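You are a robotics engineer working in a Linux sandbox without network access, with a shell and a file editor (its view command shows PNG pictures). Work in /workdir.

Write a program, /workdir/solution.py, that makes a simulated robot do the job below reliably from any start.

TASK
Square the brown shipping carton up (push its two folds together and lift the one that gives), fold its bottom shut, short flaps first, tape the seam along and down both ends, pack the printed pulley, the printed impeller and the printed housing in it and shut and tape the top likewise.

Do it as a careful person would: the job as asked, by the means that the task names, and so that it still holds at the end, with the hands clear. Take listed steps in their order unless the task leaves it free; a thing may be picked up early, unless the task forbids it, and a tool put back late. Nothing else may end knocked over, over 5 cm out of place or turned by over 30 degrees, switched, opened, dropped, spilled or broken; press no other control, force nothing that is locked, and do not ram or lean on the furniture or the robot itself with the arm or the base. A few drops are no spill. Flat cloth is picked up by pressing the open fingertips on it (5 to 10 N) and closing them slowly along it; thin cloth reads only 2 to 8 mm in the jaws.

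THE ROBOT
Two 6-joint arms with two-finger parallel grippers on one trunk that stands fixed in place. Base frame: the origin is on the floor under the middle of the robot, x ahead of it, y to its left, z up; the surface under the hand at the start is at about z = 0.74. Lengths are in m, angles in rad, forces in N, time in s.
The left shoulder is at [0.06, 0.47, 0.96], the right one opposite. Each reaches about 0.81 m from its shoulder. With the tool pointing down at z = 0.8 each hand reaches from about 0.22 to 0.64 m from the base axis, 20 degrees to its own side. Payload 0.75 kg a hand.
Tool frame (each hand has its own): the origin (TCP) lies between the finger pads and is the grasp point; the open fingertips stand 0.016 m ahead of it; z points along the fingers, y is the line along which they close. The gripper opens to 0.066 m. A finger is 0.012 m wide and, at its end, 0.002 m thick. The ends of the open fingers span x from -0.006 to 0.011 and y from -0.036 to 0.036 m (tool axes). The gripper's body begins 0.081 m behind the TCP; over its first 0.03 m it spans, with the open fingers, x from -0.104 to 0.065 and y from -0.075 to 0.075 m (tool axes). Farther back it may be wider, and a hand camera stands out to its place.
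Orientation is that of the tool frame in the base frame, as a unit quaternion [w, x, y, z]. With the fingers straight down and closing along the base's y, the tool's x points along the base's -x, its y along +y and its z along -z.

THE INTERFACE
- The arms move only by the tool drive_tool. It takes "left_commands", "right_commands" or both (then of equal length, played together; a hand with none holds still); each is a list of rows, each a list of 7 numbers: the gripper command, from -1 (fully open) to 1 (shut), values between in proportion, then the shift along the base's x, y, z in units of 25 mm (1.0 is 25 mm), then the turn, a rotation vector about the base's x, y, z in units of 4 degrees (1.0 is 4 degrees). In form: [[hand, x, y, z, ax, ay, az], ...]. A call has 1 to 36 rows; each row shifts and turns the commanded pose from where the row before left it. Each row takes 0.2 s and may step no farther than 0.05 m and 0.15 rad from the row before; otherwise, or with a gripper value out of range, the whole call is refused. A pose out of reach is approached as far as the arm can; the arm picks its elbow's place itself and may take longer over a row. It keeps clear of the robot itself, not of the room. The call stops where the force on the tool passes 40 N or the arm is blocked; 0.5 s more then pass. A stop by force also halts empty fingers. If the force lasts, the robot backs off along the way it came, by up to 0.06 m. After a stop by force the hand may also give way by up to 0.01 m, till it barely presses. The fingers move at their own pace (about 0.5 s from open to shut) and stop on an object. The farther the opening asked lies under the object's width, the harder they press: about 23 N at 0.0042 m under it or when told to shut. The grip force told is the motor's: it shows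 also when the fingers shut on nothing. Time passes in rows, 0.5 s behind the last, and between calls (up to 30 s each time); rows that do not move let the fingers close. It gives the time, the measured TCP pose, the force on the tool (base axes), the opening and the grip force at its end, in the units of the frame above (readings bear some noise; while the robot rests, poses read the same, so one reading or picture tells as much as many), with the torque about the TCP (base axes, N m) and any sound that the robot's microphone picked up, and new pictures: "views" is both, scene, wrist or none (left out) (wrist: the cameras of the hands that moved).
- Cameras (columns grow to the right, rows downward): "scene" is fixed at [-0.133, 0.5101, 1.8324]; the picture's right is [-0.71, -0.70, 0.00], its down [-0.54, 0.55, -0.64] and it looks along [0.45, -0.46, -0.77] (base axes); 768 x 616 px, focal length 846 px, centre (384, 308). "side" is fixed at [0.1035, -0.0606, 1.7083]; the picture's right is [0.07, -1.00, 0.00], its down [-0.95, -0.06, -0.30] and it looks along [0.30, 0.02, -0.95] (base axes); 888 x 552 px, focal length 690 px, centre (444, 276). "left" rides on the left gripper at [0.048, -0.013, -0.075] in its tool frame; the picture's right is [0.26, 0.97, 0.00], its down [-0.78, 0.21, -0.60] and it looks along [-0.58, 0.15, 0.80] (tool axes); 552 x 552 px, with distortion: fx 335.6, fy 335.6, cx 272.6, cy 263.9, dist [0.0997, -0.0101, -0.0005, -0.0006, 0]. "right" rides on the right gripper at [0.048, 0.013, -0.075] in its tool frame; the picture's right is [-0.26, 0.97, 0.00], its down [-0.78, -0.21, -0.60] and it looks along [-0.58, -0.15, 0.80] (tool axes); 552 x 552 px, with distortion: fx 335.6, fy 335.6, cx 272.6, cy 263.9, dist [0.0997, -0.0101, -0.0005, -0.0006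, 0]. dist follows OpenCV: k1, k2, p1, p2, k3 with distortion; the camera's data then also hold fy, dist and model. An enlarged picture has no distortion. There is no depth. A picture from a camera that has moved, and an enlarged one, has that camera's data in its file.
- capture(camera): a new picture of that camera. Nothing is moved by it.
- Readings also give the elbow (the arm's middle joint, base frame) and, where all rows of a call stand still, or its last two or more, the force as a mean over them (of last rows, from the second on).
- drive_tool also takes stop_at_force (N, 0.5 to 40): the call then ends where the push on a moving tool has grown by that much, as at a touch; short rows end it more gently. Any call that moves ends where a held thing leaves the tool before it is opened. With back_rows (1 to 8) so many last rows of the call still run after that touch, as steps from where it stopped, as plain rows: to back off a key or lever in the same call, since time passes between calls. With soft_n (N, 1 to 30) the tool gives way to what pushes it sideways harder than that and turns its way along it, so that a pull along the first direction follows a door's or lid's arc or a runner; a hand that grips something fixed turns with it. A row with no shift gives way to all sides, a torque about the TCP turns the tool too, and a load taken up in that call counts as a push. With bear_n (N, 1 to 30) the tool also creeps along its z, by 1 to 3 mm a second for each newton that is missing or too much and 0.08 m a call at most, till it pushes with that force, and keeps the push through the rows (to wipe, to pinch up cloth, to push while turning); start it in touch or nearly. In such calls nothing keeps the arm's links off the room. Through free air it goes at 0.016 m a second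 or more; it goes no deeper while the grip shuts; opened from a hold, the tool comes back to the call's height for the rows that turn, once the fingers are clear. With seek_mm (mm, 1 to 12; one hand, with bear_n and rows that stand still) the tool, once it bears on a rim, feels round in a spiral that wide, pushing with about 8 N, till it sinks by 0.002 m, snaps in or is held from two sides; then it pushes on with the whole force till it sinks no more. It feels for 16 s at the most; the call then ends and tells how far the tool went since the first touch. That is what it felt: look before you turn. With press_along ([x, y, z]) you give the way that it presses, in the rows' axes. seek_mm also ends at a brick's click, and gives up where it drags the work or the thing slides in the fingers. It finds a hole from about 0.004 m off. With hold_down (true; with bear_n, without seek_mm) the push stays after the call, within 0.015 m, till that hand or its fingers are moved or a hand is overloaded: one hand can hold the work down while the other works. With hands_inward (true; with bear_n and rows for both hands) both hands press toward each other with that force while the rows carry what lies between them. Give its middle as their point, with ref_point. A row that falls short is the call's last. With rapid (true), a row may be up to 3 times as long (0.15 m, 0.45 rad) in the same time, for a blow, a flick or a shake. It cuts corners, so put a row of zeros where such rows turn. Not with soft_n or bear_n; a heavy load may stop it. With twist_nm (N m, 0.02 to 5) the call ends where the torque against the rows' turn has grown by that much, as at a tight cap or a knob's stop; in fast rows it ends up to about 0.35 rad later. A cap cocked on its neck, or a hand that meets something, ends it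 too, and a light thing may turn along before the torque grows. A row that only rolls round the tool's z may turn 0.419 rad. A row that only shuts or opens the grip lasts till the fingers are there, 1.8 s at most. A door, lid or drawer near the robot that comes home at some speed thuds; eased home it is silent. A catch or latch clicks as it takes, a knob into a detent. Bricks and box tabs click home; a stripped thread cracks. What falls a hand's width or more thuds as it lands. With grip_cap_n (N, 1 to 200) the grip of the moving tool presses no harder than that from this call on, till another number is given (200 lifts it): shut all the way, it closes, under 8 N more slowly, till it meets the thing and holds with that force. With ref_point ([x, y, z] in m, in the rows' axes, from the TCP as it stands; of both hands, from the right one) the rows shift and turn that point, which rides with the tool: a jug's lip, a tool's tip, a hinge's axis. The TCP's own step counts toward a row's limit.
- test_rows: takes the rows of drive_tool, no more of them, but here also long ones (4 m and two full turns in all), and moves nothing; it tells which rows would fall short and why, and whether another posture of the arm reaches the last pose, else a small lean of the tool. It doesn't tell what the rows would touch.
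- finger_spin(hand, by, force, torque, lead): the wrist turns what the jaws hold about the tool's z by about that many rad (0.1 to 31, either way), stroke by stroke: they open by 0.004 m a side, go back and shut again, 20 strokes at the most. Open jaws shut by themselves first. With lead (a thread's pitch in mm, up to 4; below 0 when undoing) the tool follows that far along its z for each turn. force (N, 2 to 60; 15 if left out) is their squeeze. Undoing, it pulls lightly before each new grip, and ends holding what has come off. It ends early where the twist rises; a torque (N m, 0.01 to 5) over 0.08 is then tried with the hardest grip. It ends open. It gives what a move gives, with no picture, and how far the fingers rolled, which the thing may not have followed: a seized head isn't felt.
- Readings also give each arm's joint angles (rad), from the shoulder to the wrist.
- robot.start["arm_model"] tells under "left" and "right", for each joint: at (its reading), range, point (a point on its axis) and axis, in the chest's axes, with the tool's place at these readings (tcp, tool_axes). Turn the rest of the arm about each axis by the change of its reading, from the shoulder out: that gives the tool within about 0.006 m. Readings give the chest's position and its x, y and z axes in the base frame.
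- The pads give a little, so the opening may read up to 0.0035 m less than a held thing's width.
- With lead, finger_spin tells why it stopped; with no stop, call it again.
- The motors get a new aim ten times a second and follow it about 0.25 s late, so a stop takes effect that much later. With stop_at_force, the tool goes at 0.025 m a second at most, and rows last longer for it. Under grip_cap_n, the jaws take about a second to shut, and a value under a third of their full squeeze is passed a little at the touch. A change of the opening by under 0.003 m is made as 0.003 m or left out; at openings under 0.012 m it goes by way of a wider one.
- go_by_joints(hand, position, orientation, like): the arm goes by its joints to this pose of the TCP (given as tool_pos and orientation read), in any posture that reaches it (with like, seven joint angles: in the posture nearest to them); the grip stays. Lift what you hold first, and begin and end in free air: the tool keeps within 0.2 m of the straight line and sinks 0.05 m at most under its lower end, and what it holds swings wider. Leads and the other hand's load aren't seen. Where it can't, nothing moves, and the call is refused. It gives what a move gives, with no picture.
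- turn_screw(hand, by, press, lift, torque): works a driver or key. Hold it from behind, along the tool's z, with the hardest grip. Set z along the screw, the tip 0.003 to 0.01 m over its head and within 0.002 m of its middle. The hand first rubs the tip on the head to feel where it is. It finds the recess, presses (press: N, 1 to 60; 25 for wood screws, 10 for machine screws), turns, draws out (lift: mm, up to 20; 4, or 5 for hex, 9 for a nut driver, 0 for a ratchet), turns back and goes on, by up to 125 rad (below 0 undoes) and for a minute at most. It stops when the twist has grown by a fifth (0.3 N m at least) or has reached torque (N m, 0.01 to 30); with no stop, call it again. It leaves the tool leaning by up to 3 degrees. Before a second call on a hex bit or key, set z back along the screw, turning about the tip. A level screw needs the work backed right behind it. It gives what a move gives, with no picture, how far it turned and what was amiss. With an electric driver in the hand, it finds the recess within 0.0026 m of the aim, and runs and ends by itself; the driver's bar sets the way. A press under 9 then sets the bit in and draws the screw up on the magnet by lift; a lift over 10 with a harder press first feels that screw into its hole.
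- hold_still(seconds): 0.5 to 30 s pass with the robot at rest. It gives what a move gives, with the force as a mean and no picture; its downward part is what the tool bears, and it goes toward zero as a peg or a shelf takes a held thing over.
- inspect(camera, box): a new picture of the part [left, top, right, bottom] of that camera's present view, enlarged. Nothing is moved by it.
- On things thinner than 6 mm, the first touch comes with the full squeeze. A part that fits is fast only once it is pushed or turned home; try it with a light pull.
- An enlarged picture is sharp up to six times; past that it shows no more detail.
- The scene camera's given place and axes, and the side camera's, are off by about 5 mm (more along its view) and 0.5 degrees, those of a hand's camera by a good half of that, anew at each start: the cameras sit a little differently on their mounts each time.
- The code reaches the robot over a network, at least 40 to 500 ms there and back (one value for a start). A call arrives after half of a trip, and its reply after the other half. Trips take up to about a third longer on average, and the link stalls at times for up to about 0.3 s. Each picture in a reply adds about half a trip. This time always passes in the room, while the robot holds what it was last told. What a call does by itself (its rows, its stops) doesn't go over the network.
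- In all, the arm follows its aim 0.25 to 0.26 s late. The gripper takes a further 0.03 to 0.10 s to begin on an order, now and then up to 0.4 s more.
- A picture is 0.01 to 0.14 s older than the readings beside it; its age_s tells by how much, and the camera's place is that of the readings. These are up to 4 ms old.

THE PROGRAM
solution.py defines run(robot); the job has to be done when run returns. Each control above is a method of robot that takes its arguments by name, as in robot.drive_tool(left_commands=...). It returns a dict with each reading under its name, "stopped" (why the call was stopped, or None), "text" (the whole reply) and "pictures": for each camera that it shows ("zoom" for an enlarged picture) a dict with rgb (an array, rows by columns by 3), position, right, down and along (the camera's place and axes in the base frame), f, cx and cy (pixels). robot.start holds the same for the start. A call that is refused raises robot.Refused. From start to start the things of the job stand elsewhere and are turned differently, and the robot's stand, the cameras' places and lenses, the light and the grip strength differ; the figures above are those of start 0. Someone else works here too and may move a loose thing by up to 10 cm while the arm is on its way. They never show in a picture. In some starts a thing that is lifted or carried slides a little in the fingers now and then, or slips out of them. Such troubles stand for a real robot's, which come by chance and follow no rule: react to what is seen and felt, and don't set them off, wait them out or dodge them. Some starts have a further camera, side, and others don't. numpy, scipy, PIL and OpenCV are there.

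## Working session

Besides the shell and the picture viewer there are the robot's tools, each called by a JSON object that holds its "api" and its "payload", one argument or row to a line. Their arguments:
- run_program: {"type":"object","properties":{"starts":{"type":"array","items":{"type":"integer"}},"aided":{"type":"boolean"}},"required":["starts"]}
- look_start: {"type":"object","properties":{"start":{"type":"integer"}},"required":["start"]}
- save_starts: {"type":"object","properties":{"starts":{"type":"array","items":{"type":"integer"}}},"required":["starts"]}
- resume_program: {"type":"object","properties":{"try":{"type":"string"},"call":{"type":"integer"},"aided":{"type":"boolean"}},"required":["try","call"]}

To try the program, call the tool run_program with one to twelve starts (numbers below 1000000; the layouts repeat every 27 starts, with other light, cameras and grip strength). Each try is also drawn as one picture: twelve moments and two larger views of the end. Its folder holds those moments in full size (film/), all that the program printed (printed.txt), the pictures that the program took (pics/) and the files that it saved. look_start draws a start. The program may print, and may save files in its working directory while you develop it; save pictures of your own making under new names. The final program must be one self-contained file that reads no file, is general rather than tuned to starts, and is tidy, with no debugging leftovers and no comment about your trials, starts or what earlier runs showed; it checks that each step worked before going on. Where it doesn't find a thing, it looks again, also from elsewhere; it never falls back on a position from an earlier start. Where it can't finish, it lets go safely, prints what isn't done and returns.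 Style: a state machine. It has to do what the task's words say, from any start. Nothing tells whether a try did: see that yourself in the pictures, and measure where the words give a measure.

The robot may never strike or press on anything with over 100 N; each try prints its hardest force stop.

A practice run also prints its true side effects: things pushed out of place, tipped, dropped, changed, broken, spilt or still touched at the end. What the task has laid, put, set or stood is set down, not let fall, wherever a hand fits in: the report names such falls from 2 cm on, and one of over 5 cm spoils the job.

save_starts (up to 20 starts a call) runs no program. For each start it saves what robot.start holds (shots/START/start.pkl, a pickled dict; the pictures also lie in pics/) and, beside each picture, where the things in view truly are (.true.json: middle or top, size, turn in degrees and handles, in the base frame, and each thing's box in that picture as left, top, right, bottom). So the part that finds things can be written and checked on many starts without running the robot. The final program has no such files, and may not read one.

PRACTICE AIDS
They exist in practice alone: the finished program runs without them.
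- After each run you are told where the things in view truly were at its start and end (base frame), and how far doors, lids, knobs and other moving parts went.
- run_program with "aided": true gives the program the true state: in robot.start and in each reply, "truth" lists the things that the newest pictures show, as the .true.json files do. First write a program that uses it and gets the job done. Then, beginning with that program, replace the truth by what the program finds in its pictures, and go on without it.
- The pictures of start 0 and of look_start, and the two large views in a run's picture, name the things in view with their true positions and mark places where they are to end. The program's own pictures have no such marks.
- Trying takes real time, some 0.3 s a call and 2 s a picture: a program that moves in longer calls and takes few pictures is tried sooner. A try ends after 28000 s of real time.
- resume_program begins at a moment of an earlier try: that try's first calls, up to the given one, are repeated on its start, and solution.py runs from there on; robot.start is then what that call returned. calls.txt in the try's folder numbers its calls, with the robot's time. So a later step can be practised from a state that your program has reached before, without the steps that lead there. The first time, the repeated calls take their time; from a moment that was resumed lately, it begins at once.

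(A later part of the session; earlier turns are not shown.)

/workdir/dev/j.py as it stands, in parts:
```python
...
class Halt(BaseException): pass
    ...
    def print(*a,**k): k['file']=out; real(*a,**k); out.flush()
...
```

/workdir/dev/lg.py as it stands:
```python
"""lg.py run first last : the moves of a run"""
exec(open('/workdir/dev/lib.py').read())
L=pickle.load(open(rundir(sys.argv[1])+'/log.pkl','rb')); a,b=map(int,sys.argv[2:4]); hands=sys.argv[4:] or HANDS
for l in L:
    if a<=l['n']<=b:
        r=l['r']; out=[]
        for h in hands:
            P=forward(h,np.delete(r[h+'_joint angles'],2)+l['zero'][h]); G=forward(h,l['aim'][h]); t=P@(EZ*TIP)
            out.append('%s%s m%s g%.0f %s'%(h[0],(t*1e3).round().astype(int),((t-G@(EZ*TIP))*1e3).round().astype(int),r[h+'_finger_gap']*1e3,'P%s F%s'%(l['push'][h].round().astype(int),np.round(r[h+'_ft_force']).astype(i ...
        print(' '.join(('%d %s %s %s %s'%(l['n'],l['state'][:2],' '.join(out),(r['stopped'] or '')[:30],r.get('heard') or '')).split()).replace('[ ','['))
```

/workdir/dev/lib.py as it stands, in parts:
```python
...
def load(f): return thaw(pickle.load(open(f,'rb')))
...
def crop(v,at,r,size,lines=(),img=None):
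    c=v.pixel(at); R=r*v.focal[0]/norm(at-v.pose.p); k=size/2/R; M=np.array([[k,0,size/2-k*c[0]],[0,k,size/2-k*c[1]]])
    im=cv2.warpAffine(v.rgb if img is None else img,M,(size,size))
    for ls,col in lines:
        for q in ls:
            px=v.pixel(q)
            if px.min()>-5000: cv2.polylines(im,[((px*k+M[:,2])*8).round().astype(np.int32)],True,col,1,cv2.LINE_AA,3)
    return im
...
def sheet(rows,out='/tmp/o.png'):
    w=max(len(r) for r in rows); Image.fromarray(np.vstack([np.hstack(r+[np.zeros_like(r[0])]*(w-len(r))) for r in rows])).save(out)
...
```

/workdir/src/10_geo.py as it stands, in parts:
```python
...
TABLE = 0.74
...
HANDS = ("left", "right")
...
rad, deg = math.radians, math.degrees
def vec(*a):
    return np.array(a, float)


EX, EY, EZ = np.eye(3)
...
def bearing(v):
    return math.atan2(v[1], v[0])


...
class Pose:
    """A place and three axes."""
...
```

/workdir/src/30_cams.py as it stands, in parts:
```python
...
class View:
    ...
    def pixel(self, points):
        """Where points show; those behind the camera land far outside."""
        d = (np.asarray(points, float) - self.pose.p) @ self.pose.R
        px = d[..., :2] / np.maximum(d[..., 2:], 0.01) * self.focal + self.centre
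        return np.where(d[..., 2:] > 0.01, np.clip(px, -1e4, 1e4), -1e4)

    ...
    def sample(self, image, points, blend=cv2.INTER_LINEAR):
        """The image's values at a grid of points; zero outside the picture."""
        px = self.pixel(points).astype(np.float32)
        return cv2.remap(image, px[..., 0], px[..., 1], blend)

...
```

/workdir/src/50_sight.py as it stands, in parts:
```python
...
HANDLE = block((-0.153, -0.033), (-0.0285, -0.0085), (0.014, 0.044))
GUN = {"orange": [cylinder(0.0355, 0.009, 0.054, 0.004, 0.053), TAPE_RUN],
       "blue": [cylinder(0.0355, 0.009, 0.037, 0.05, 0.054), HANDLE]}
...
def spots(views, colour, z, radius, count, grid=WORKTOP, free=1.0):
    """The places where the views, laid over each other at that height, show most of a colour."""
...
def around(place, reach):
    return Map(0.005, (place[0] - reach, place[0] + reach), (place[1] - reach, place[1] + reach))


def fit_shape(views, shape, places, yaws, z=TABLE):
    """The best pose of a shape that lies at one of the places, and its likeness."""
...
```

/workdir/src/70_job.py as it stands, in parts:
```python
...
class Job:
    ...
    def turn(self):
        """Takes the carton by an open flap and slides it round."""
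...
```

```bash
cd /workdir; export OMP_NUM_THREADS=1; cat > /tmp/per.py <<'E'
exec(open('/workdir/dev/lib.py').read())
import glob
for d in sorted(glob.glob('runs/07[01]_*')+glob.glob('runs/069*')):
    try: L=pickle.load(open(d+'/log.pkl','rb'))
    except Exception: continue
    seg=[];out=[]
    for a,b in zip(L,L[1:]):
        if b['state']=='tape_seam' and b['push']['right'][2]<-6 and b['n']==a['n']+1: seg.append((b['r']['clock']-a['r']['clock'],'rip' in str(b['r'].get('heard'))))
        elif b['state']!='tape_seam' and seg: out.append('%.2f:%d'%(np.median([s[0] for s in seg]),sum(s[1] for s in seg))); seg=[]
    print(d,out)
E
python /tmp/per.py; cat dev/ed.py; cat dev/lib.py; cat dev/x.py
```

```text
runs/069_start162 ['1.55:2', '1.50:6', '1.50:5']
runs/069_start164 ['1.10:5', '1.10:7']
runs/069_start166 ['1.20:6', '1.10:8']
runs/069_start167 ['1.00:6', '0.95:8']
runs/069_start170 ['1.00:6', '1.00:8']
runs/069_start172 []
runs/070_start200 ['1.20:10', '1.10:7']
runs/070_start201 ['1.00:10', '1.00:7']
runs/070_start203 ['1.00:9', '1.05:7']
runs/070_start205 ['0.85:7', '0.80:8', '0.80:7', '0.85:8']
runs/070_start207 ['1.15:8', '1.10:8']
runs/070_start208 ['1.00:7', '1.05:11']
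runs/071_start209 []
runs/071_start210 ['1.00:12', '1.00:12', '1.00:12']
runs/071_start212 ['0.90:10', '0.90:10']
runs/071_start214 ['1.05:12', '1.00:12']
runs/071_start215 ['0.80:10', '0.80:9', '0.80:7']
runs/071_start216 ['0.80:9', '0.80:10']
G,A,K,C,S,R,J=['/workdir/src/%s.py'%x for x in('10_geo','20_arms','30_cams','40_carton','50_sight','60_ground','70_job')]
def sub(f,a,b,n=1):
    s=open(f).read(); assert s.count(a)>=1,('missing',f,a); assert n==0 or s.count(a)==n,(f,a,s.count(a)); open(f,'w').write(s.replace(a,b))
def span(f,a,b,new):
    s=open(f).read(); i=s.index(a); j=s.index(b,i) if b else len(s); open(f,'w').write(s[:i]+new+s[j:])
import pickle,sys,glob,json,os
for f in sorted(glob.glob('/workdir/src/*.py')): exec(open(f).read())
from PIL import Image
np.set_printoptions(precision=3,suppress=True,linewidth=190)
exec(open('/workdir/dev/j.py').read().split("for _n,_r in")[0])
def load(f): return thaw(pickle.load(open(f,'rb')))
def loadck(f): n,name,J=pickle.load(open(f,'rb')); return thaw(J)
def rundir(r):
    return sorted(glob.glob('/workdir/runs/%s*'%r))[-1]
def crop(v,at,r,size,lines=(),img=None):
    c=v.pixel(at); R=r*v.focal[0]/norm(at-v.pose.p); k=size/2/R; M=np.array([[k,0,size/2-k*c[0]],[0,k,size/2-k*c[1]]])
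    im=cv2.warpAffine(v.rgb if img is None else img,M,(size,size))
    for ls,col in lines:
        for q in ls:
            px=v.pixel(q)
            if px.min()>-5000: cv2.polylines(im,[((px*k+M[:,2])*8).round().astype(np.int32)],True,col,1,cv2.LINE_AA,3)
    return im
def whole(v,size,lines=()):
    k=size/max(v.size); im=np.zeros((size,size,3),np.uint8); a=cv2.resize(v.rgb,None,fx=k,fy=k,interpolation=cv2.INTER_AREA); im[:a.shape[0],:a.shape[1]]=a[:size,:size]
    for ls,col in lines:
        for q in ls:
            px=v.pixel(q)
            if px.min()>-5000: cv2.polylines(im,[(px*k*8).round().astype(np.int32)],True,col,1,cv2.LINE_AA,3)
    return im
def sheet(rows,out='/tmp/o.png'):
    w=max(len(r) for r in rows); Image.fromarray(np.vstack([np.hstack(r+[np.zeros_like(r[0])]*(w-len(r))) for r in rows])).save(out)
def rings(solids): return [s[k:k+20] for s in solids if len(s)==40 for k in(0,20)]+[s[list(i)] for s in solids if len(s)==8 for i in((0,2,6,4),(1,3,7,5))]
MAG,CYAN=(255,0,255),(0,255,255)
def picview(run,n,ck=None):
    """the View taken by call n of a run"""
    d=rundir(run); J=loadck([f for f in sorted(glob.glob(d+'/ck_*.pkl')) if int(os.path.basename(f)[3:6])<=n][-1]); A=J.arms
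    A.reading=[l for l in pickle.load(open(d+'/log.pkl','rb')) if l['n']<n][-1]['r']
    caps=[int(l.split()[0]) for l in open(d+'/calls.txt') if 'capture' in l]; f=sorted(glob.glob(d+'/pics/*[ted].json'))[caps.index(n)-len(caps)]; p=json.load(open(f)); p['rgb']=np.array(Image.open(glob.glob(f[:-5]+'.[pj][np]g')[0]).convert('RGB'))
    return View(f[:-5].split('_')[-1],p,A,J.edge).correct(A,J.mounts)
FIX=False; MAXT=5; ROLL=0
def STOP(J,name):
    return name!='choose' and J.visits[name,len(J.taped)]>5
```

```bash
cd /workdir; cat src/30_cams.py | sed -n 1,135p
```

```text
# ----------------------------------------------------------------- cameras

COLOURS = {  # lowest and highest hue in degrees, least saturation
    "table": (75, 203, 0.15), "surely table": (75, 203, 0.2), "brown": (15, 55, 0.1), "red": (-70, 10, 0.2),
    "yellow": (37, 72, 0.42), "navy": (214, 250, 0.52), "orange": (22, 39, 0.42), "blue": (205, 224, 0.45),
    "tape": (18, 48, 0.45)}


class View:
    """One picture, freed of its distortion, with its camera's lens and true pose."""

    def __init__(self, name, picture, arms, edge=0.0):
        self.name, self.rgb, self.layers, self.edge = name, np.ascontiguousarray(picture["rgb"]), {}, edge
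        self.robot = [solid for hand in HANDS for solid in arm_solids(hand, arms.joints(hand), arms.gap(hand))]
        self.focal = vec(picture["f"], picture.get("fy") or picture["f"])
        self.centre = vec(picture["cx"], picture["cy"]) - 0.5
        self.size = np.array(self.rgb.shape[1::-1])
        if picture.get("dist") is not None:
            lens = np.vstack([np.column_stack([np.diag(self.focal), self.centre]), EZ])
            self.rgb = cv2.undistort(self.rgb, lens, np.asarray(picture["dist"], float))
        R = np.column_stack([picture[key] for key in ("right", "down", "along")])
        self.pose = self.told = Pose(picture["position"], Rotation.from_matrix(R).as_matrix())
        self.joints = {hand: arms.told_joints(hand) for hand in HANDS}
        if name in HANDS:
            self.mount = forward(name, self.joints[name]).inverse() @ self.told

    def correct(self, arms, mounts):
        """Puts the camera where it truly is, given the errors of the arms and of the cameras' mounts."""
        name, pose = self.name, self.told
        if name in HANDS:
            pose = arms.stand[name] @ forward(name, self.joints[name] + arms.zero[name]) @ self.mount
        self.pose = pose @ mounts.get(name, STILL)
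        return self

    def pixel(self, points):
        """Where points show; those behind the camera land far outside."""
        d = (np.asarray(points, float) - self.pose.p) @ self.pose.R
        px = d[..., :2] / np.maximum(d[..., 2:], 0.01) * self.focal + self.centre
        return np.where(d[..., 2:] > 0.01, np.clip(px, -1e4, 1e4), -1e4)

    def ray(self, pixels):
        n = (np.asarray(pixels, float) - self.centre) / self.focal
        return np.concatenate([n, np.ones(n.shape[:-1] + (1,))], -1) @ self.pose.R.T

    def sample(self, image, points, blend=cv2.INTER_LINEAR):
        """The image's values at a grid of points; zero outside the picture."""
        px = self.pixel(points).astype(np.float32)
        return cv2.remap(image, px[..., 0], px[..., 1], blend)

    def mask(self, colour):
        """1 where the picture has that colour, else 0."""
        if colour not in self.layers:
            smooth = cv2.GaussianBlur(self.rgb.astype(np.float32), (0, 0), 0.8)
            hue, saturation, value = cv2.split(cv2.cvtColor(smooth, cv2.COLOR_RGB2HSV))
            low, high, least = COLOURS[colour]
            fits = ((hue - low) % 360 < high - low) & (saturation > least) & (saturation * value > 9)
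            if colour == "brown":  # in a strong light card looks grey, which can be told only against the table
                x, y = self.backdrop()
                fits |= (saturation < 0.15) & (value > 85) & (x > 0.27) & (x < 0.57) & (np.abs(y) < 0.6)
            self.layers[colour] = fits.astype(np.float32)
        return self.layers[colour]

    def backdrop(self):
        """For each pixel the x and y at which its ray meets the table's plane."""
        rays = self.ray(np.stack(np.meshgrid(*map(np.arange, self.size)), -1))
        return np.moveaxis(self.pose.p + rays * (TABLE - self.pose.p[2]) / np.minimum(rays[..., 2:], -1e-3), -1, 0)[:2]

    def clear(self):
        """0 where the robot's own arms are in the picture, else 1."""
        if "clear" not in self.layers:
            self.layers["clear"] = np.ones(self.size[::-1], np.float32)
            for solid in self.robot:
                window, mask = self.outline([solid], 4)
                self.layers["clear"][window] *= 1 - cv2.dilate(mask, box_kernel(9))
        return self.layers["clear"]

    def evidence(self, colour):
        """How much each pixel speaks for a thing of that colour: the table rules it out, anything else may hide it."""
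        if ("for", colour) not in self.layers:
            doubt, seen, clear = 0.15, self.mask(colour), self.clear()
            if colour == "brown":  # the robot and the floor in front of the table may look like card too
                doubt, seen = 0.03, seen * np.where(clear * self.backdrop()[0] > self.edge, 1, 0.05).astype(np.float32)
            self.layers["for", colour] = (1 + doubt) * seen - (1 - doubt) * self.mask("surely table") * clear - doubt
        return self.layers["for", colour]

    def slopes(self):
        """The products xx, xy and yy of the picture's slopes in colour."""
        if "slopes" not in self.layers:
            light = cv2.GaussianBlur(np.log(self.rgb.astype(np.float32) + 25), (0, 0), 1.2)
            x, y = (cv2.Sobel(light, -1, k, 1 - k, scale=1 / 8) for k in (1, 0))
            products = np.stack([(a * b).mean(-1) for a, b in ((x, x), (x, y), (y, y))], -1)
            self.layers["slopes"] = products * self.clear()[..., None]
        return self.layers["slopes"]

    def outline(self, solids, margin=0):
        """The pixels that some convex solids cover, as a window of the picture and a mask in it."""
        corners = [self.pixel(solid) for solid in solids]
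        every = np.concatenate(corners)
        low = np.clip(every.min(0).astype(int) - margin, 0, self.size)
        high = np.clip(every.max(0).astype(int) + margin + 2, 0, self.size)
        if (high <= low).any() or every.min() <= -1e4:
            return np.s_[:1, :1], np.zeros((1, 1), np.uint8)
        mask = np.zeros((high - low)[::-1], np.uint8)
        for px in corners:
            cv2.fillConvexPoly(mask, cv2.convexHull(np.round((px - low) * 8).astype(np.int32)), 1, shift=3)
        return np.s_[low[1]:high[1], low[0]:high[0]], mask


class Map:
    """A grid over the table, rows along x and columns along y."""

    def __init__(self, cell, xs=(0.12, 0.84), ys=(-0.8, 0.7)):
        self.cell, self.corner = cell, vec(xs[0], ys[0])
        self.xy = np.stack(np.meshgrid(np.arange(*xs, cell), np.arange(*ys, cell), indexing="ij"), -1)

    def at(self, z):
        return np.concatenate([self.xy, np.full(self.xy.shape[:2] + (1,), z)], -1)

    def index(self, point):
        i = np.round((np.asarray(point)[..., :2] - self.corner) / self.cell).astype(int)
        return np.clip(i[..., 0], 0, self.xy.shape[0] - 1), np.clip(i[..., 1], 0, self.xy.shape[1] - 1)


def box_kernel(n):
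    return np.ones((n, n), np.uint8)


class Calibration:
    """Finds the errors of the joints' zeros, the arms' stands and the cameras' mounts from the table's grain."""

    GRID = Map(0.00125)
    PATCH = 22

    def __init__(self, views):
        self.views = views
```

```bash
cd /workdir; export OMP_NUM_THREADS=1; cat > /tmp/tg.py <<'E'
exec(open('/workdir/dev/lib.py').read())
for d in sorted(glob.glob('runs/071_*')):
    L=pickle.load(open(d+'/log.pkl','rb')); out=[]
    for a,b in zip(L,L[1:]):
        for h in HANDS:
            if b['state']=='turn' and a['r'][h+'_finger_gap']>.02 and b['r'][h+'_finger_gap']<.02: out.append('%d:%.1f/%.0f'%(b['n'],b['r'][h+'_finger_gap']*1e3,b['r'][h+'_finger_force']))
    print(d,out)
E
python /tmp/tg.py; for r in 212 215; do grep -n "return_gun" runs/071_start$r/log.txt | head; done; tail -25 runs/071_start215/log.txt | cut -c1-200
```

```text
runs/071_start209 ['202:2.4/30', '216:0.0/23', '230:0.0/24', '244:0.0/23', '258:0.0/24']
runs/071_start210 ['185:2.6/22', '441:2.6/22', '473:2.6/22']
runs/071_start212 ['201:2.3/32', '453:2.3/33', '485:2.3/33']
runs/071_start214 ['190:2.7/20', '445:2.6/20', '476:2.6/20']
runs/071_start215 ['183:2.2/32', '436:2.4/33', '468:2.4/33']
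runs/071_start216 ['189:2.4/33']
46:>return_gun #314 t=444
88:>return_gun #596 t=876
89:return_gun: stopped in row 11 (right hand): the held thing left the tool; the commanded pose is now the measured one
44:>return_gun #293 t=410
84:>return_gun #570 t=816
99:>return_gun #660 t=933
100:return_gun: stopped in row 14 (right hand): the held thing left the tool; the commanded pose is now the measured one
       tape_far_wall .r .r . . .r .
>tape_seam #625 t=897
       seam shift 0.0 yaw 0.0
       roller offset 1.0
tape_seam: the tape does not take on the seam
>return_gun #660 t=933
return_gun: stopped in row 14 (right hand): the held thing left the tool; the commanded pose is now the measured one
    find #676 TOP(393,-47) y-180 sq88 f[74, 90, 78, 90] | true None d0 
>hold_shut #676 t=951
>take_gun #683 t=961
    gun #687 None | true None
    gun #691 None | true None
    gun #695 None | true None
    gun #705 (array([ 664., -410.]), -75.0) | true None
take_gun: the tape gun is out of reach
    find #720 TOP(395,-50) y-180 sq88 f[74, 90, 78, 90] | true None d0 
>hold_shut #720 t=996
>take_gun #729 t=1008
    gun #733 None | true None
    gun #737 None | true None
    gun #741 None | true None
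    gun #751 (array([ 664., -410.]), -75.0) | true None
take_gun: the tape gun is out of reach
HALT
END #761 t=1041 cpu=99 mem=501
```

```bash
cd /workdir; cat src/10_geo.py | sed -n 1,188p; cat src/60_ground.py
```

```text
import itertools
import math
from collections import Counter

import cv2
import numpy as np
from scipy.optimize import least_squares
from scipy.spatial.distance import cdist
from scipy.spatial.transform import Rotation

# ---------------------------------------------------------------- geometry

TABLE = 0.74
TIP = 0.016  # from the grasp point to the fingertips
HANDS = ("left", "right")
SIDE, OTHER = {"left": 1.0, "right": -1.0}, {"left": "right", "right": "left"}
rad, deg = math.radians, math.degrees


def vec(*a):
    return np.array(a, float)


EX, EY, EZ = np.eye(3)


def norm(v):
    return float(np.linalg.norm(v))


def unit(v):
    return np.asarray(v, float) / norm(v)


def turn(v):
    """Rotation matrix of a rotation vector."""
    return cv2.Rodrigues(np.asarray(v, float))[0]


def turn_of(R):
    """Rotation vector of a rotation matrix."""
    return Rotation.from_matrix(R).as_rotvec()


def heading(a):
    return vec(math.cos(a), math.sin(a), 0)


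def bearing(v):
    return math.atan2(v[1], v[0])


def level(v):
    return vec(v[0], v[1], 0)


def wrap(a, period=2 * math.pi):
    return (a + period / 2) % period - period / 2


def axes(z, x=None, y=None):
    """Tool axes with the fingers along z, and x or y as near as can be to the one given."""
    z = unit(z)
    x = np.cross(y, z) if x is None else np.asarray(x, float)
    x = unit(x - z * (x @ z))
    return np.column_stack([x, np.cross(z, x), z])


def slanted(toward, dip):
    """The direction that points along a level vector and dips by so many degrees."""
    return unit(toward) * math.cos(rad(dip)) - EZ * math.sin(rad(dip))


class Pose:
    """A place and three axes."""

    def __init__(self, p, R):
        self.p, self.R = np.asarray(p, float), np.asarray(R, float)

    def __matmul__(self, other):
        if isinstance(other, Pose):
            return Pose(self.p + self.R @ other.p, self.R @ other.R)
        return self.p + np.asarray(other, float) @ self.R.T

    def __add__(self, shift):
        return Pose(self.p + shift, self.R)

    def __sub__(self, shift):
        return Pose(self.p - shift, self.R)

    def inverse(self):
        return Pose(-self.R.T @ self.p, self.R.T)

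    def about(self, centre, rotvec):
        S = turn(rotvec)
        return Pose(centre + S @ (self.p - centre), S @ self.R)

    def toward(self, other, t):
        return Pose(self.p + t * (other.p - self.p), turn(t * turn_of(other.R @ self.R.T)) @ self.R)

    def apart(self, other):
        return norm(other.p - self.p), norm(turn_of(other.R @ self.R.T))


def placed(x, y, yaw, z=TABLE):
    return Pose(vec(x, y, z), turn(EZ * yaw))


def nudge(values):
    """A small motion, given as a shift and a rotation vector in one row."""
    return Pose(values[:3], turn(values[3:]))


STILL = nudge(np.zeros(6))


class Trouble(Exception):
    """A step did not work out."""


# -------------------------------------------------------------- kinematics

SHOULDER = {hand: vec(0.06, 0.47 * SIDE[hand], 0.96) for hand in HANDS}
UPPER_ARM, ELBOW_SET, FOREARM, WRIST = math.hypot(0.3, 0.06), math.atan2(0.06, 0.3), 0.3, 0.2
JOINT_RANGE = np.array([[-3.05, 3.05], [-1.81, 1.22], [0.035, 3.10], [-3.05, 3.05], [-1.83, 2.19], [-3.05, 3.05]])
FLANGE = np.array([[0, 0, 1.0], [0, 1, 0], [-1, 0, 0]])


def links(hand, q):
    """The tool's pose, the elbow and the wrist at these joint angles."""
    s = -SIDE[hand]
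    waist = turn(EZ * s * q[0])
    elbow = SHOULDER[hand] + waist @ turn(EY * (q[1] + ELBOW_SET)) @ EZ * UPPER_ARM
    forearm = waist @ turn(EY * (q[1] + q[2] - math.pi / 2))
    wrist = elbow + forearm @ EX * FOREARM
    tool = forearm @ turn(EX * s * q[3]) @ turn(EY * q[4]) @ turn(EX * s * q[5])
    return Pose(wrist + tool @ EX * WRIST, tool @ FLANGE), elbow, wrist


def forward(hand, q):
    return links(hand, q)[0]


def inverse(hand, pose):
    """Joint angles for a pose (elbow up, wrist bent forward), or None if the arm is too short."""
    s = -SIDE[hand]
    d = pose.p - pose.R[:, 2] * WRIST - SHOULDER[hand]
    span, out = norm(d), math.hypot(d[0], d[1])
    c = (UPPER_ARM ** 2 + span ** 2 - FOREARM ** 2) / (2 * UPPER_ARM * span)
    if abs(c) > 1:
        return None
    waist, lean = math.atan2(d[1], d[0]), math.atan2(out, d[2]) - math.acos(c)
    dip = math.atan2(UPPER_ARM * math.cos(lean) - d[2], out - UPPER_ARM * math.sin(lean))
    M = (turn(EZ * waist) @ turn(EY * dip)).T @ pose.R @ FLANGE.T
    return vec(s * waist, lean - ELBOW_SET, dip - lean + ELBOW_SET + math.pi / 2, s * math.atan2(M[1, 0], -M[2, 0]),
               math.acos(np.clip(M[0, 0], -1, 1)), s * math.atan2(M[0, 1], M[0, 2]))


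def tip_at(point, R, corner=(0, 0, 0)):
    """The pose with these axes that has the fingertip, or a corner so far beside it, at the point."""
    return Pose(point - R @ (EZ * TIP + corner), R)


def leaning(toward, dip):
    """Tool axes that point along a level vector and dip, with the jaws level and the camera on the underside."""
    return axes(slanted(toward, dip), y=np.cross(EZ, toward))


def block(us, vs, zs):
    return np.array([[u, v, z] for u in us for v in vs for z in zs])


def hand_solids(gap):
    """Convex solids in the tool's axes: the two fingers, their rail, the two boxes on it and the wrist."""
    cuts = (TIP, 0.006, 0.002), (0, 0.008, 0.01), (-0.045, 0.025, 0.033)
    fingers = [np.concatenate([block((-half, half), (side * gap / 2, side * (gap / 2 + thick)), [z]) for z, half, thick in cuts])
               for side in (1, -1)]
    return fingers + [block((-0.022, 0.022), (-0.078, 0, 0.078), (-0.075, -0.11)), block((0.035, 0.065), (-0.03, 0.03), (-0.07, -0.1)),
                      block((-0.11, -0.05), (-0.021, 0.021), (-0.085, -0.14)), block((-0.03, 0.03), (-0.03, 0.03), (-0.045, -0.2))]


def arm_solids(hand, q, gap):
    """The hand and the forearm as convex solids in the base frame."""
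    tool, elbow, wrist = links(hand, q)
    cube = block(*[(-0.04, 0.04)] * 3)
    return [tool @ solid for solid in hand_solids(gap)] + [np.concatenate([wrist + cube, elbow + cube])]


# ------------------------------------------------------------------ ground

HAND_BODY = np.concatenate(hand_solids(0.066))
STAND_EDGE, STAND_TOP = 0.165, 0.85  # the robot's own platform
BARE = np.where(WORKTOP.xy[..., 0] < STAND_EDGE, STAND_TOP, TABLE)
GRIP_HEIGHT = 0.022  # of the grasp point over a part's underside


def stamp(heights, solids):
    """A height map with these solids standing on it."""
    heights = heights.copy()
    for solid in solids:
        mask = np.zeros(heights.shape, np.uint8)
        cv2.fillConvexPoly(mask, cv2.convexHull(np.stack(WORKTOP.index(solid)[::-1], -1).astype(np.int32)), 1)
        heights[mask > 0] = np.maximum(heights[mask > 0], solid[:, 2].max())
    return heights


def clearance(heights, points):
    """How far, up to 6 cm, the points stay from all that stands on a height map."""
    near = (heights > TABLE) & (np.linalg.norm(WORKTOP.xy - points[:, :2].mean(0), axis=-1) < 0.3)
    near &= heights > points[:, 2].min() - 0.06
    aside = cdist(points[:, :2], WORKTOP.xy[near])
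    return float(np.hypot(aside, np.maximum(points[:, 2:] - heights[near], 0)).min(initial=0.06))


def bare_table(views, z=TABLE):
    """The places of the worktop's map that the views, laid over each other at that height, show as table."""
    green = sum(view.sample(view.mask("table"), WORKTOP.at(z)) > 0.9 for view in views)
    seen = green > 0.22 * sum(view.sample(np.ones_like(view.mask("table")), WORKTOP.at(z)) for view in views)
    return cv2.morphologyEx(seen.astype(np.uint8), cv2.MORPH_CLOSE, box_kernel(3)) > 0


def table_edge(views):
    x, y = WORKTOP.xy[:, 0, 0], WORKTOP.xy[0, :, 1]
    gap = bare_table(views)[:, np.abs(y) < 0.55].mean(1) < 0.3
    return float(x[gap & (x < 0.35)].max(initial=STAND_EDGE)) + WORKTOP.cell


class Ground:
    """The heights of what stands on the table and is no part of the job, and the depth of the free room."""

    def __init__(self, views, edge, known):
        x, y = np.moveaxis(WORKTOP.xy, -1, 0)
        table = bare_table(views)
        job = cv2.dilate((stamp(np.zeros(x.shape), known) > 0).astype(np.uint8), box_kernel(9)) > 0
        end = y[0, np.argmax(table.mean(0) > 0.1)]
        taken = ~table & ~job & (x > max(edge, 0.25) + 0.03) & (y > end + 0.03)
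        taken = cv2.morphologyEx(taken.astype(np.uint8), cv2.MORPH_OPEN, box_kernel(3)) > 0
        behind = np.maximum.accumulate(taken, axis=0)
        slope = behind * 0.03 + 1.5 * WORKTOP.cell * np.cumsum(behind, axis=0)
        self.heights = np.maximum(TABLE + np.where(bare_table(views, TABLE + 0.05), 0.04 * taken, slope), BARE)
        self.depth = float(x[taken & (y > -0.12) & (y < 0.12)].min(initial=0.72))


def grips(arms, hand, part, any_line, dips, skew=0):
    """The poses in which a hand can take a part that stands so, or set it down so."""
    angles = range(0, 360, 15) if any_line else {skew, -skew, 180 + skew, 180 - skew}
    poses = (Pose(part.p + EZ * GRIP_HEIGHT, leaning(part.R @ heading(rad(angle)), dip)) for dip in dips for angle in angles)
    return [pose for pose in poses if arms.ease(hand, [pose + EZ * 0.09, pose]) > 0.03]


def roomiest(arms, hand, poses, heights):
    """Of some poses the one with room for the hand, an easy posture and steep fingers; or None."""
    def worth(pose):
        room = min(clearance(heights, pose @ HAND_BODY), 0.02)
        return 100 * room + 2 * min(arms.ease(hand, [pose]), 0.2) - pose.R[2, 2] - 0.05 * abs(inverse(hand, pose)[5])

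    return max(poses, key=worth, default=None)
```

```bash
cd /workdir; export OMP_NUM_THREADS=1; F=1 python dev/lg.py 071_start212 592 603 right; echo; F=1 python dev/lg.py 071_start215 655 667 right; echo;  F=1 python dev/lg.py 071_start215 568 575 right; cat runs/071_start212/calls.txt | sed -n '594,600p' | cut -c1-200; sed -n 1,14p runs/071_start215/log.txt >/dev/null; sed -n 40,100p runs/071_start215/log.txt | cut -c1-150
```

```text
592 cu r[149 -25 1069] m[1 0 -1] g23 P[0 0 0] F[1 1 -10]
593 cu r[149 -25 1070] m[1 1 0] g23 P[0 0 0] F[-1 0 -10]
594 cu r[149 -25 1070] m[1 1 0] g23 P[0 0 0] F[0 1 -10]
595 cu r[149 -24 1070] m[1 1 1] g23 P[0 0 0] F[0 1 -10]
596 cu r[229 -174 1072] m[1 1 2] g23 P[0 0 0] F[0 8 -1]
597 re r[402 -420 1024] m[3 1 -1] g23 P[0 0 0] F[-9 -2 -8]
598 re r[417 -457 997] m[-11 96 47] g0 P[0 0 0] F[-2 0 -1] stopped in row 11 (right hand) thud
599 re r[418 -456 998] m[1 0 1] g0 P[0 0 0] F[-2 1 -4]
600 re r[419 -457 999] m[2 0 3] g15 P[0 0 0] F[-2 -1 -5]
601 re r[420 -457 1033] m[5 1 7] g15 P[0 0 0] F[0 0 -6]
602 re r[419 -457 1035] m[4 1 8] g15 P[0 0 0] F[0 0 -4]
603 re r[417 -457 1031] m[2 1 5] g15 P[0 0 0] F[2 0 4]

655 ta r[297 -45 1065] m[-2 2 -1] g22 P[0 0 0] F[-3 0 -5]
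656 ta r[297 -45 1065] m[-2 2 -1] g22 P[0 0 0] F[-2 -1 -6]
657 ta r[296 -45 1064] m[-2 2 -1] g22 P[0 0 0] F[-2 -2 -6]
658 ta r[296 -45 1064] m[-2 2 -1] g22 P[0 0 0] F[-2 -1 -5]
659 ta r[297 -46 1064] m[-2 1 -1] g22 P[0 0 0] F[-3 -1 -6]
660 ta r[297 -46 1064] m[-2 1 -1] g22 P[0 0 0] F[-2 -2 -5]
661 re r[399 -424 1034] m[0 -2 11] g0 P[0 0 0] F[0 0 -1] stopped in row 14 (right hand) snap, thud
662 re r[401 -424 1036] m[2 0 2] g0 P[0 0 0] F[0 0 -4]
663 re r[400 -424 1037] m[2 0 3] g15 P[0 0 0] F[0 0 -5]
664 re r[400 -424 1074] m[2 0 10] g15 P[0 0 0] F[-3 -1 -4]
665 re r[400 -424 1075] m[2 0 11] g15 P[0 0 0] F[0 -1 -5]
666 re r[400 -424 1070] m[2 0 5] g15 P[0 0 0] F[0 1 3]
667 re r[400 -424 1069] m[2 0 5] g15 P[0 0 0] F[1 -1 4]

568 ta r[300 -47 1067] m[1 3 -6] g22 P[0 0 0] F[6 8 -2]
569 ta r[300 -47 1067] m[1 3 -6] g22 P[0 0 0] F[5 8 -2]
570 ta r[301 -46 1067] m[1 3 -6] g22 P[0 0 0] F[5 8 -2]
571 re r[397 -422 1022] m[-1 -1 -1] g22 P[0 0 0] F[0 0 -2] snap
572 re r[469 -541 946] m[1 2 -2] g22 P[0 0 0] F[0 0 0]
573 re r[468 -544 871] m[0 -1 -2] g22 P[0 0 0] F[1 0 1]
574 re r[437 -559 750] m[3 -3 2] g22 P[0 0 0] F[-8 0 7]
575 re r[437 -558 748] m[4 -2 0] g50 P[0 0 0] F[-4 0 3]
594 872.5 s drive_tool
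595 874.1 s drive_tool
596 876.4 s drive_tool
597 878.8 s drive_tool
598 882.0 s drive_tool
599 883.5 s drive_tool
600 884.5 s drive_tool
       tape_near_wall .r . . .r
       tape_near_wall .r . .r . .r
>cut #283 t=396
       cut .r . .S
>return_gun #293 t=410
    gun #303 (array([ 484., -525.]), 18.4) | true None
    find #308 BOT(362,-44) y1 sq87 f[90, 90, 90, 90] | true None d0 
>roll #308 t=436
    find #327 TOP(403,69) y-180 sq88 f[0, 0, 0, -1] | true None d0 
>spread #327 t=470
    find #344 TOP(405,70) y-181 sq88 f[-46, -1, -46, -1] | true None d0 
>pack #344 t=495
    pulley #349 [427. 365.] err None None  
    pulley #368 [377.  37.] err None None  
    find #373 TOP(405,70) y-181 sq88 f[-48, -1, -46, 0] | true None d0 
>pack #373 t=533
    impeller #378 [321. 439.] err None None  
    impeller #395 [400. 107.] err None None  
    find #400 TOP(405,70) y-181 sq88 f[-48, -1, -46, 0] | true None d0 
>pack #400 t=569
    housing #405 [349. 341.] err None None  
    housing #425 [429.  37.] err None None  
    find #430 TOP(405,70) y-181 sq88 f[-48, -1, -46, 0] | true None d0 
>turn #430 t=607
    find #444 TOP(402,1) y-270 sq86 f[-44, -2, -47, 0] | true None d0 
>fold_short #444 t=630
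    find #462 TOP(409,-1) y-269 sq86 f[-44, 90, -47, 88] | true None d0 
>turn #462 t=662
    find #476 TOP(397,-47) y-180 sq88 f[-46, 88, -33, 88] | true None d0 
>fold_long #476 t=686
    fit #497 TOP(395,-50) y-179 sq89 f[88, 90, 90, 90] | true None d0 
>take_gun #497 t=726
    gun #501 (array([ 484., -526.]), 17.3) | true None
       seam shift 1.5 yaw -0.2
       roller offset 10.5
>tape_far_wall #518 t=760
       tape_far_wall .rS
       tape_far_wall . .r . .r .
       tape_far_wall .r .rS
       tape_far_wall . .r .r .
>tape_seam #535 t=778
       seam shift -0.5 yaw -0.3
       roller offset 0.5
tape_seam: the tape does not take on the seam
>return_gun #570 t=816
    gun #580 (array([ 487., -524.]), 18.4) | true None
    find #585 TOP(394,-47) y-180 sq88 f[74, 90, 86, 90] | true None d0 
>hold_shut #585 t=842
>take_gun #594 t=856
    gun #598 (array([ 489., -524.]), 18.4) | true None
       seam shift 0.0 yaw 0.0
       roller offset 5.5
>tape_far_wall #616 t=887
       tape_far_wall .r . . .r .r . .r .r . .r .r . .r . . .r . .
       tape_far_wall .r .r . . .r .
>tape_seam #625 t=897
       seam shift 0.0 yaw 0.0
       roller offset 1.0
tape_seam: the tape does not take on the seam
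>return_gun #660 t=933
return_gun: stopped in row 14 (right hand): the held thing left the tool; the commanded pose is now the measured one
```

```bash
cd /workdir; export OMP_NUM_THREADS=1; cat > /tmp/ud.py <<'E'
exec(open('/workdir/dev/lib.py').read())
rows=[]
for f,at in (('runs/071_start215/gun_705.pkl',vec(.64,-.41,.77)),(sorted(glob.glob('runs/071_start212/c*find*.pkl'))[-1],vec(.535,-.582,.77))):
    d=load(f); vs=[v for v in d['views'] if ((v.pixel(at)>0)&(v.pixel(at)<v.size)).all()]
    print(f,[v.name for v in vs])
    rows.append([crop(v,at,.2,380) for v in vs[-4:]])
sheet(rows)
E
python /tmp/ud.py; ls runs/071_start212/*.pkl | tail -5; tail -8 runs/071_start212/log.txt
```

```text
runs/071_start215/gun_705.pkl ['right', 'right', 'scene', 'side']
runs/071_start212/cfind_613.pkl ['left', 'side']
runs/071_start212/ppulley_031.pkl
runs/071_start212/ppulley_079.pkl
runs/071_start212/ppulley_094.pkl
runs/071_start212/ppulley_370.pkl
runs/071_start212/ppulley_388.pkl
>cut #586 t=862
       cut . .r .S
>return_gun #596 t=876
return_gun: stopped in row 11 (right hand): the held thing left the tool; the commanded pose is now the measured one
    find #613 TOP(388,-42) y-179 sq88 f[90, 90, 90, 90] | true None d0 
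>finish #613 t=895
The carton is packed and taped shut.
END #614 t=901 cpu=79 mem=501
```

View /tmp/o.png

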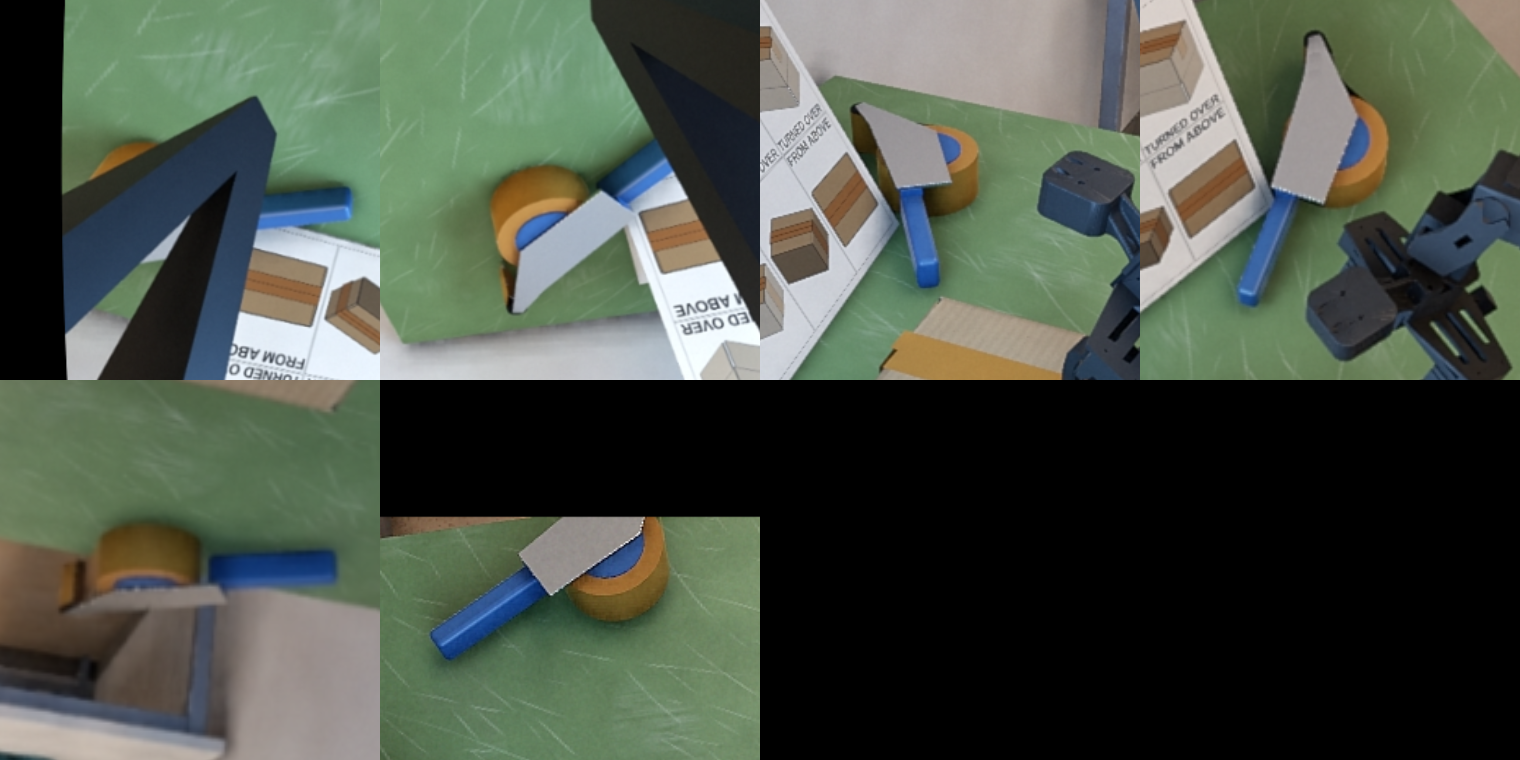

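```bash
cd /workdir; export OMP_NUM_THREADS=1; cat > /tmp/ud.py <<'E'
exec(open('/workdir/dev/lib.py').read())
OVER=Pose(vec(0,0,.058),turn(EX*math.pi))
d=load('runs/071_start215/gun_705.pkl'); vs=d['views']
hub=vec(.0355,-.009,0)
shape={'orange':[OVER@GUN['orange'][0]-hub],'blue':[OVER@HANDLE-hub]}
pl=spots(vs,'orange',TABLE+.03,.05,4,around(vec(.6,-.4),.2)); print(pl)
P,m=fit_shape(vs,shape,pl,np.radians(np.arange(0,360,15))); P=P-P.R@hub; print(P.p,deg(bearing(P.R[:,0])),m); G=P@OVER
u,v=np.meshgrid(np.arange(-.17,.17,.0005),np.arange(.08,-.08,-.0005)); ims=[]
for w in vs[-2:]:
    im=w.sample(w.rgb,G@np.stack([u,v,0*u],-1)).copy(); im[::20,::2]=255; im[::2,::20]=255; im[160,:]=(255,0,255); im[:,340]=(255,0,255); ims.append(im)
sheet([ims])
E
python /tmp/ud.py
```

```text
[array([ 0.73, -0.3 ]), array([ 0.65, -0.45]), array([ 0.77 , -0.485]), array([ 0.655, -0.2  ])]
[ 0.667 -0.407  0.74 ] -54.16732472209314 0.5334358811378479
```

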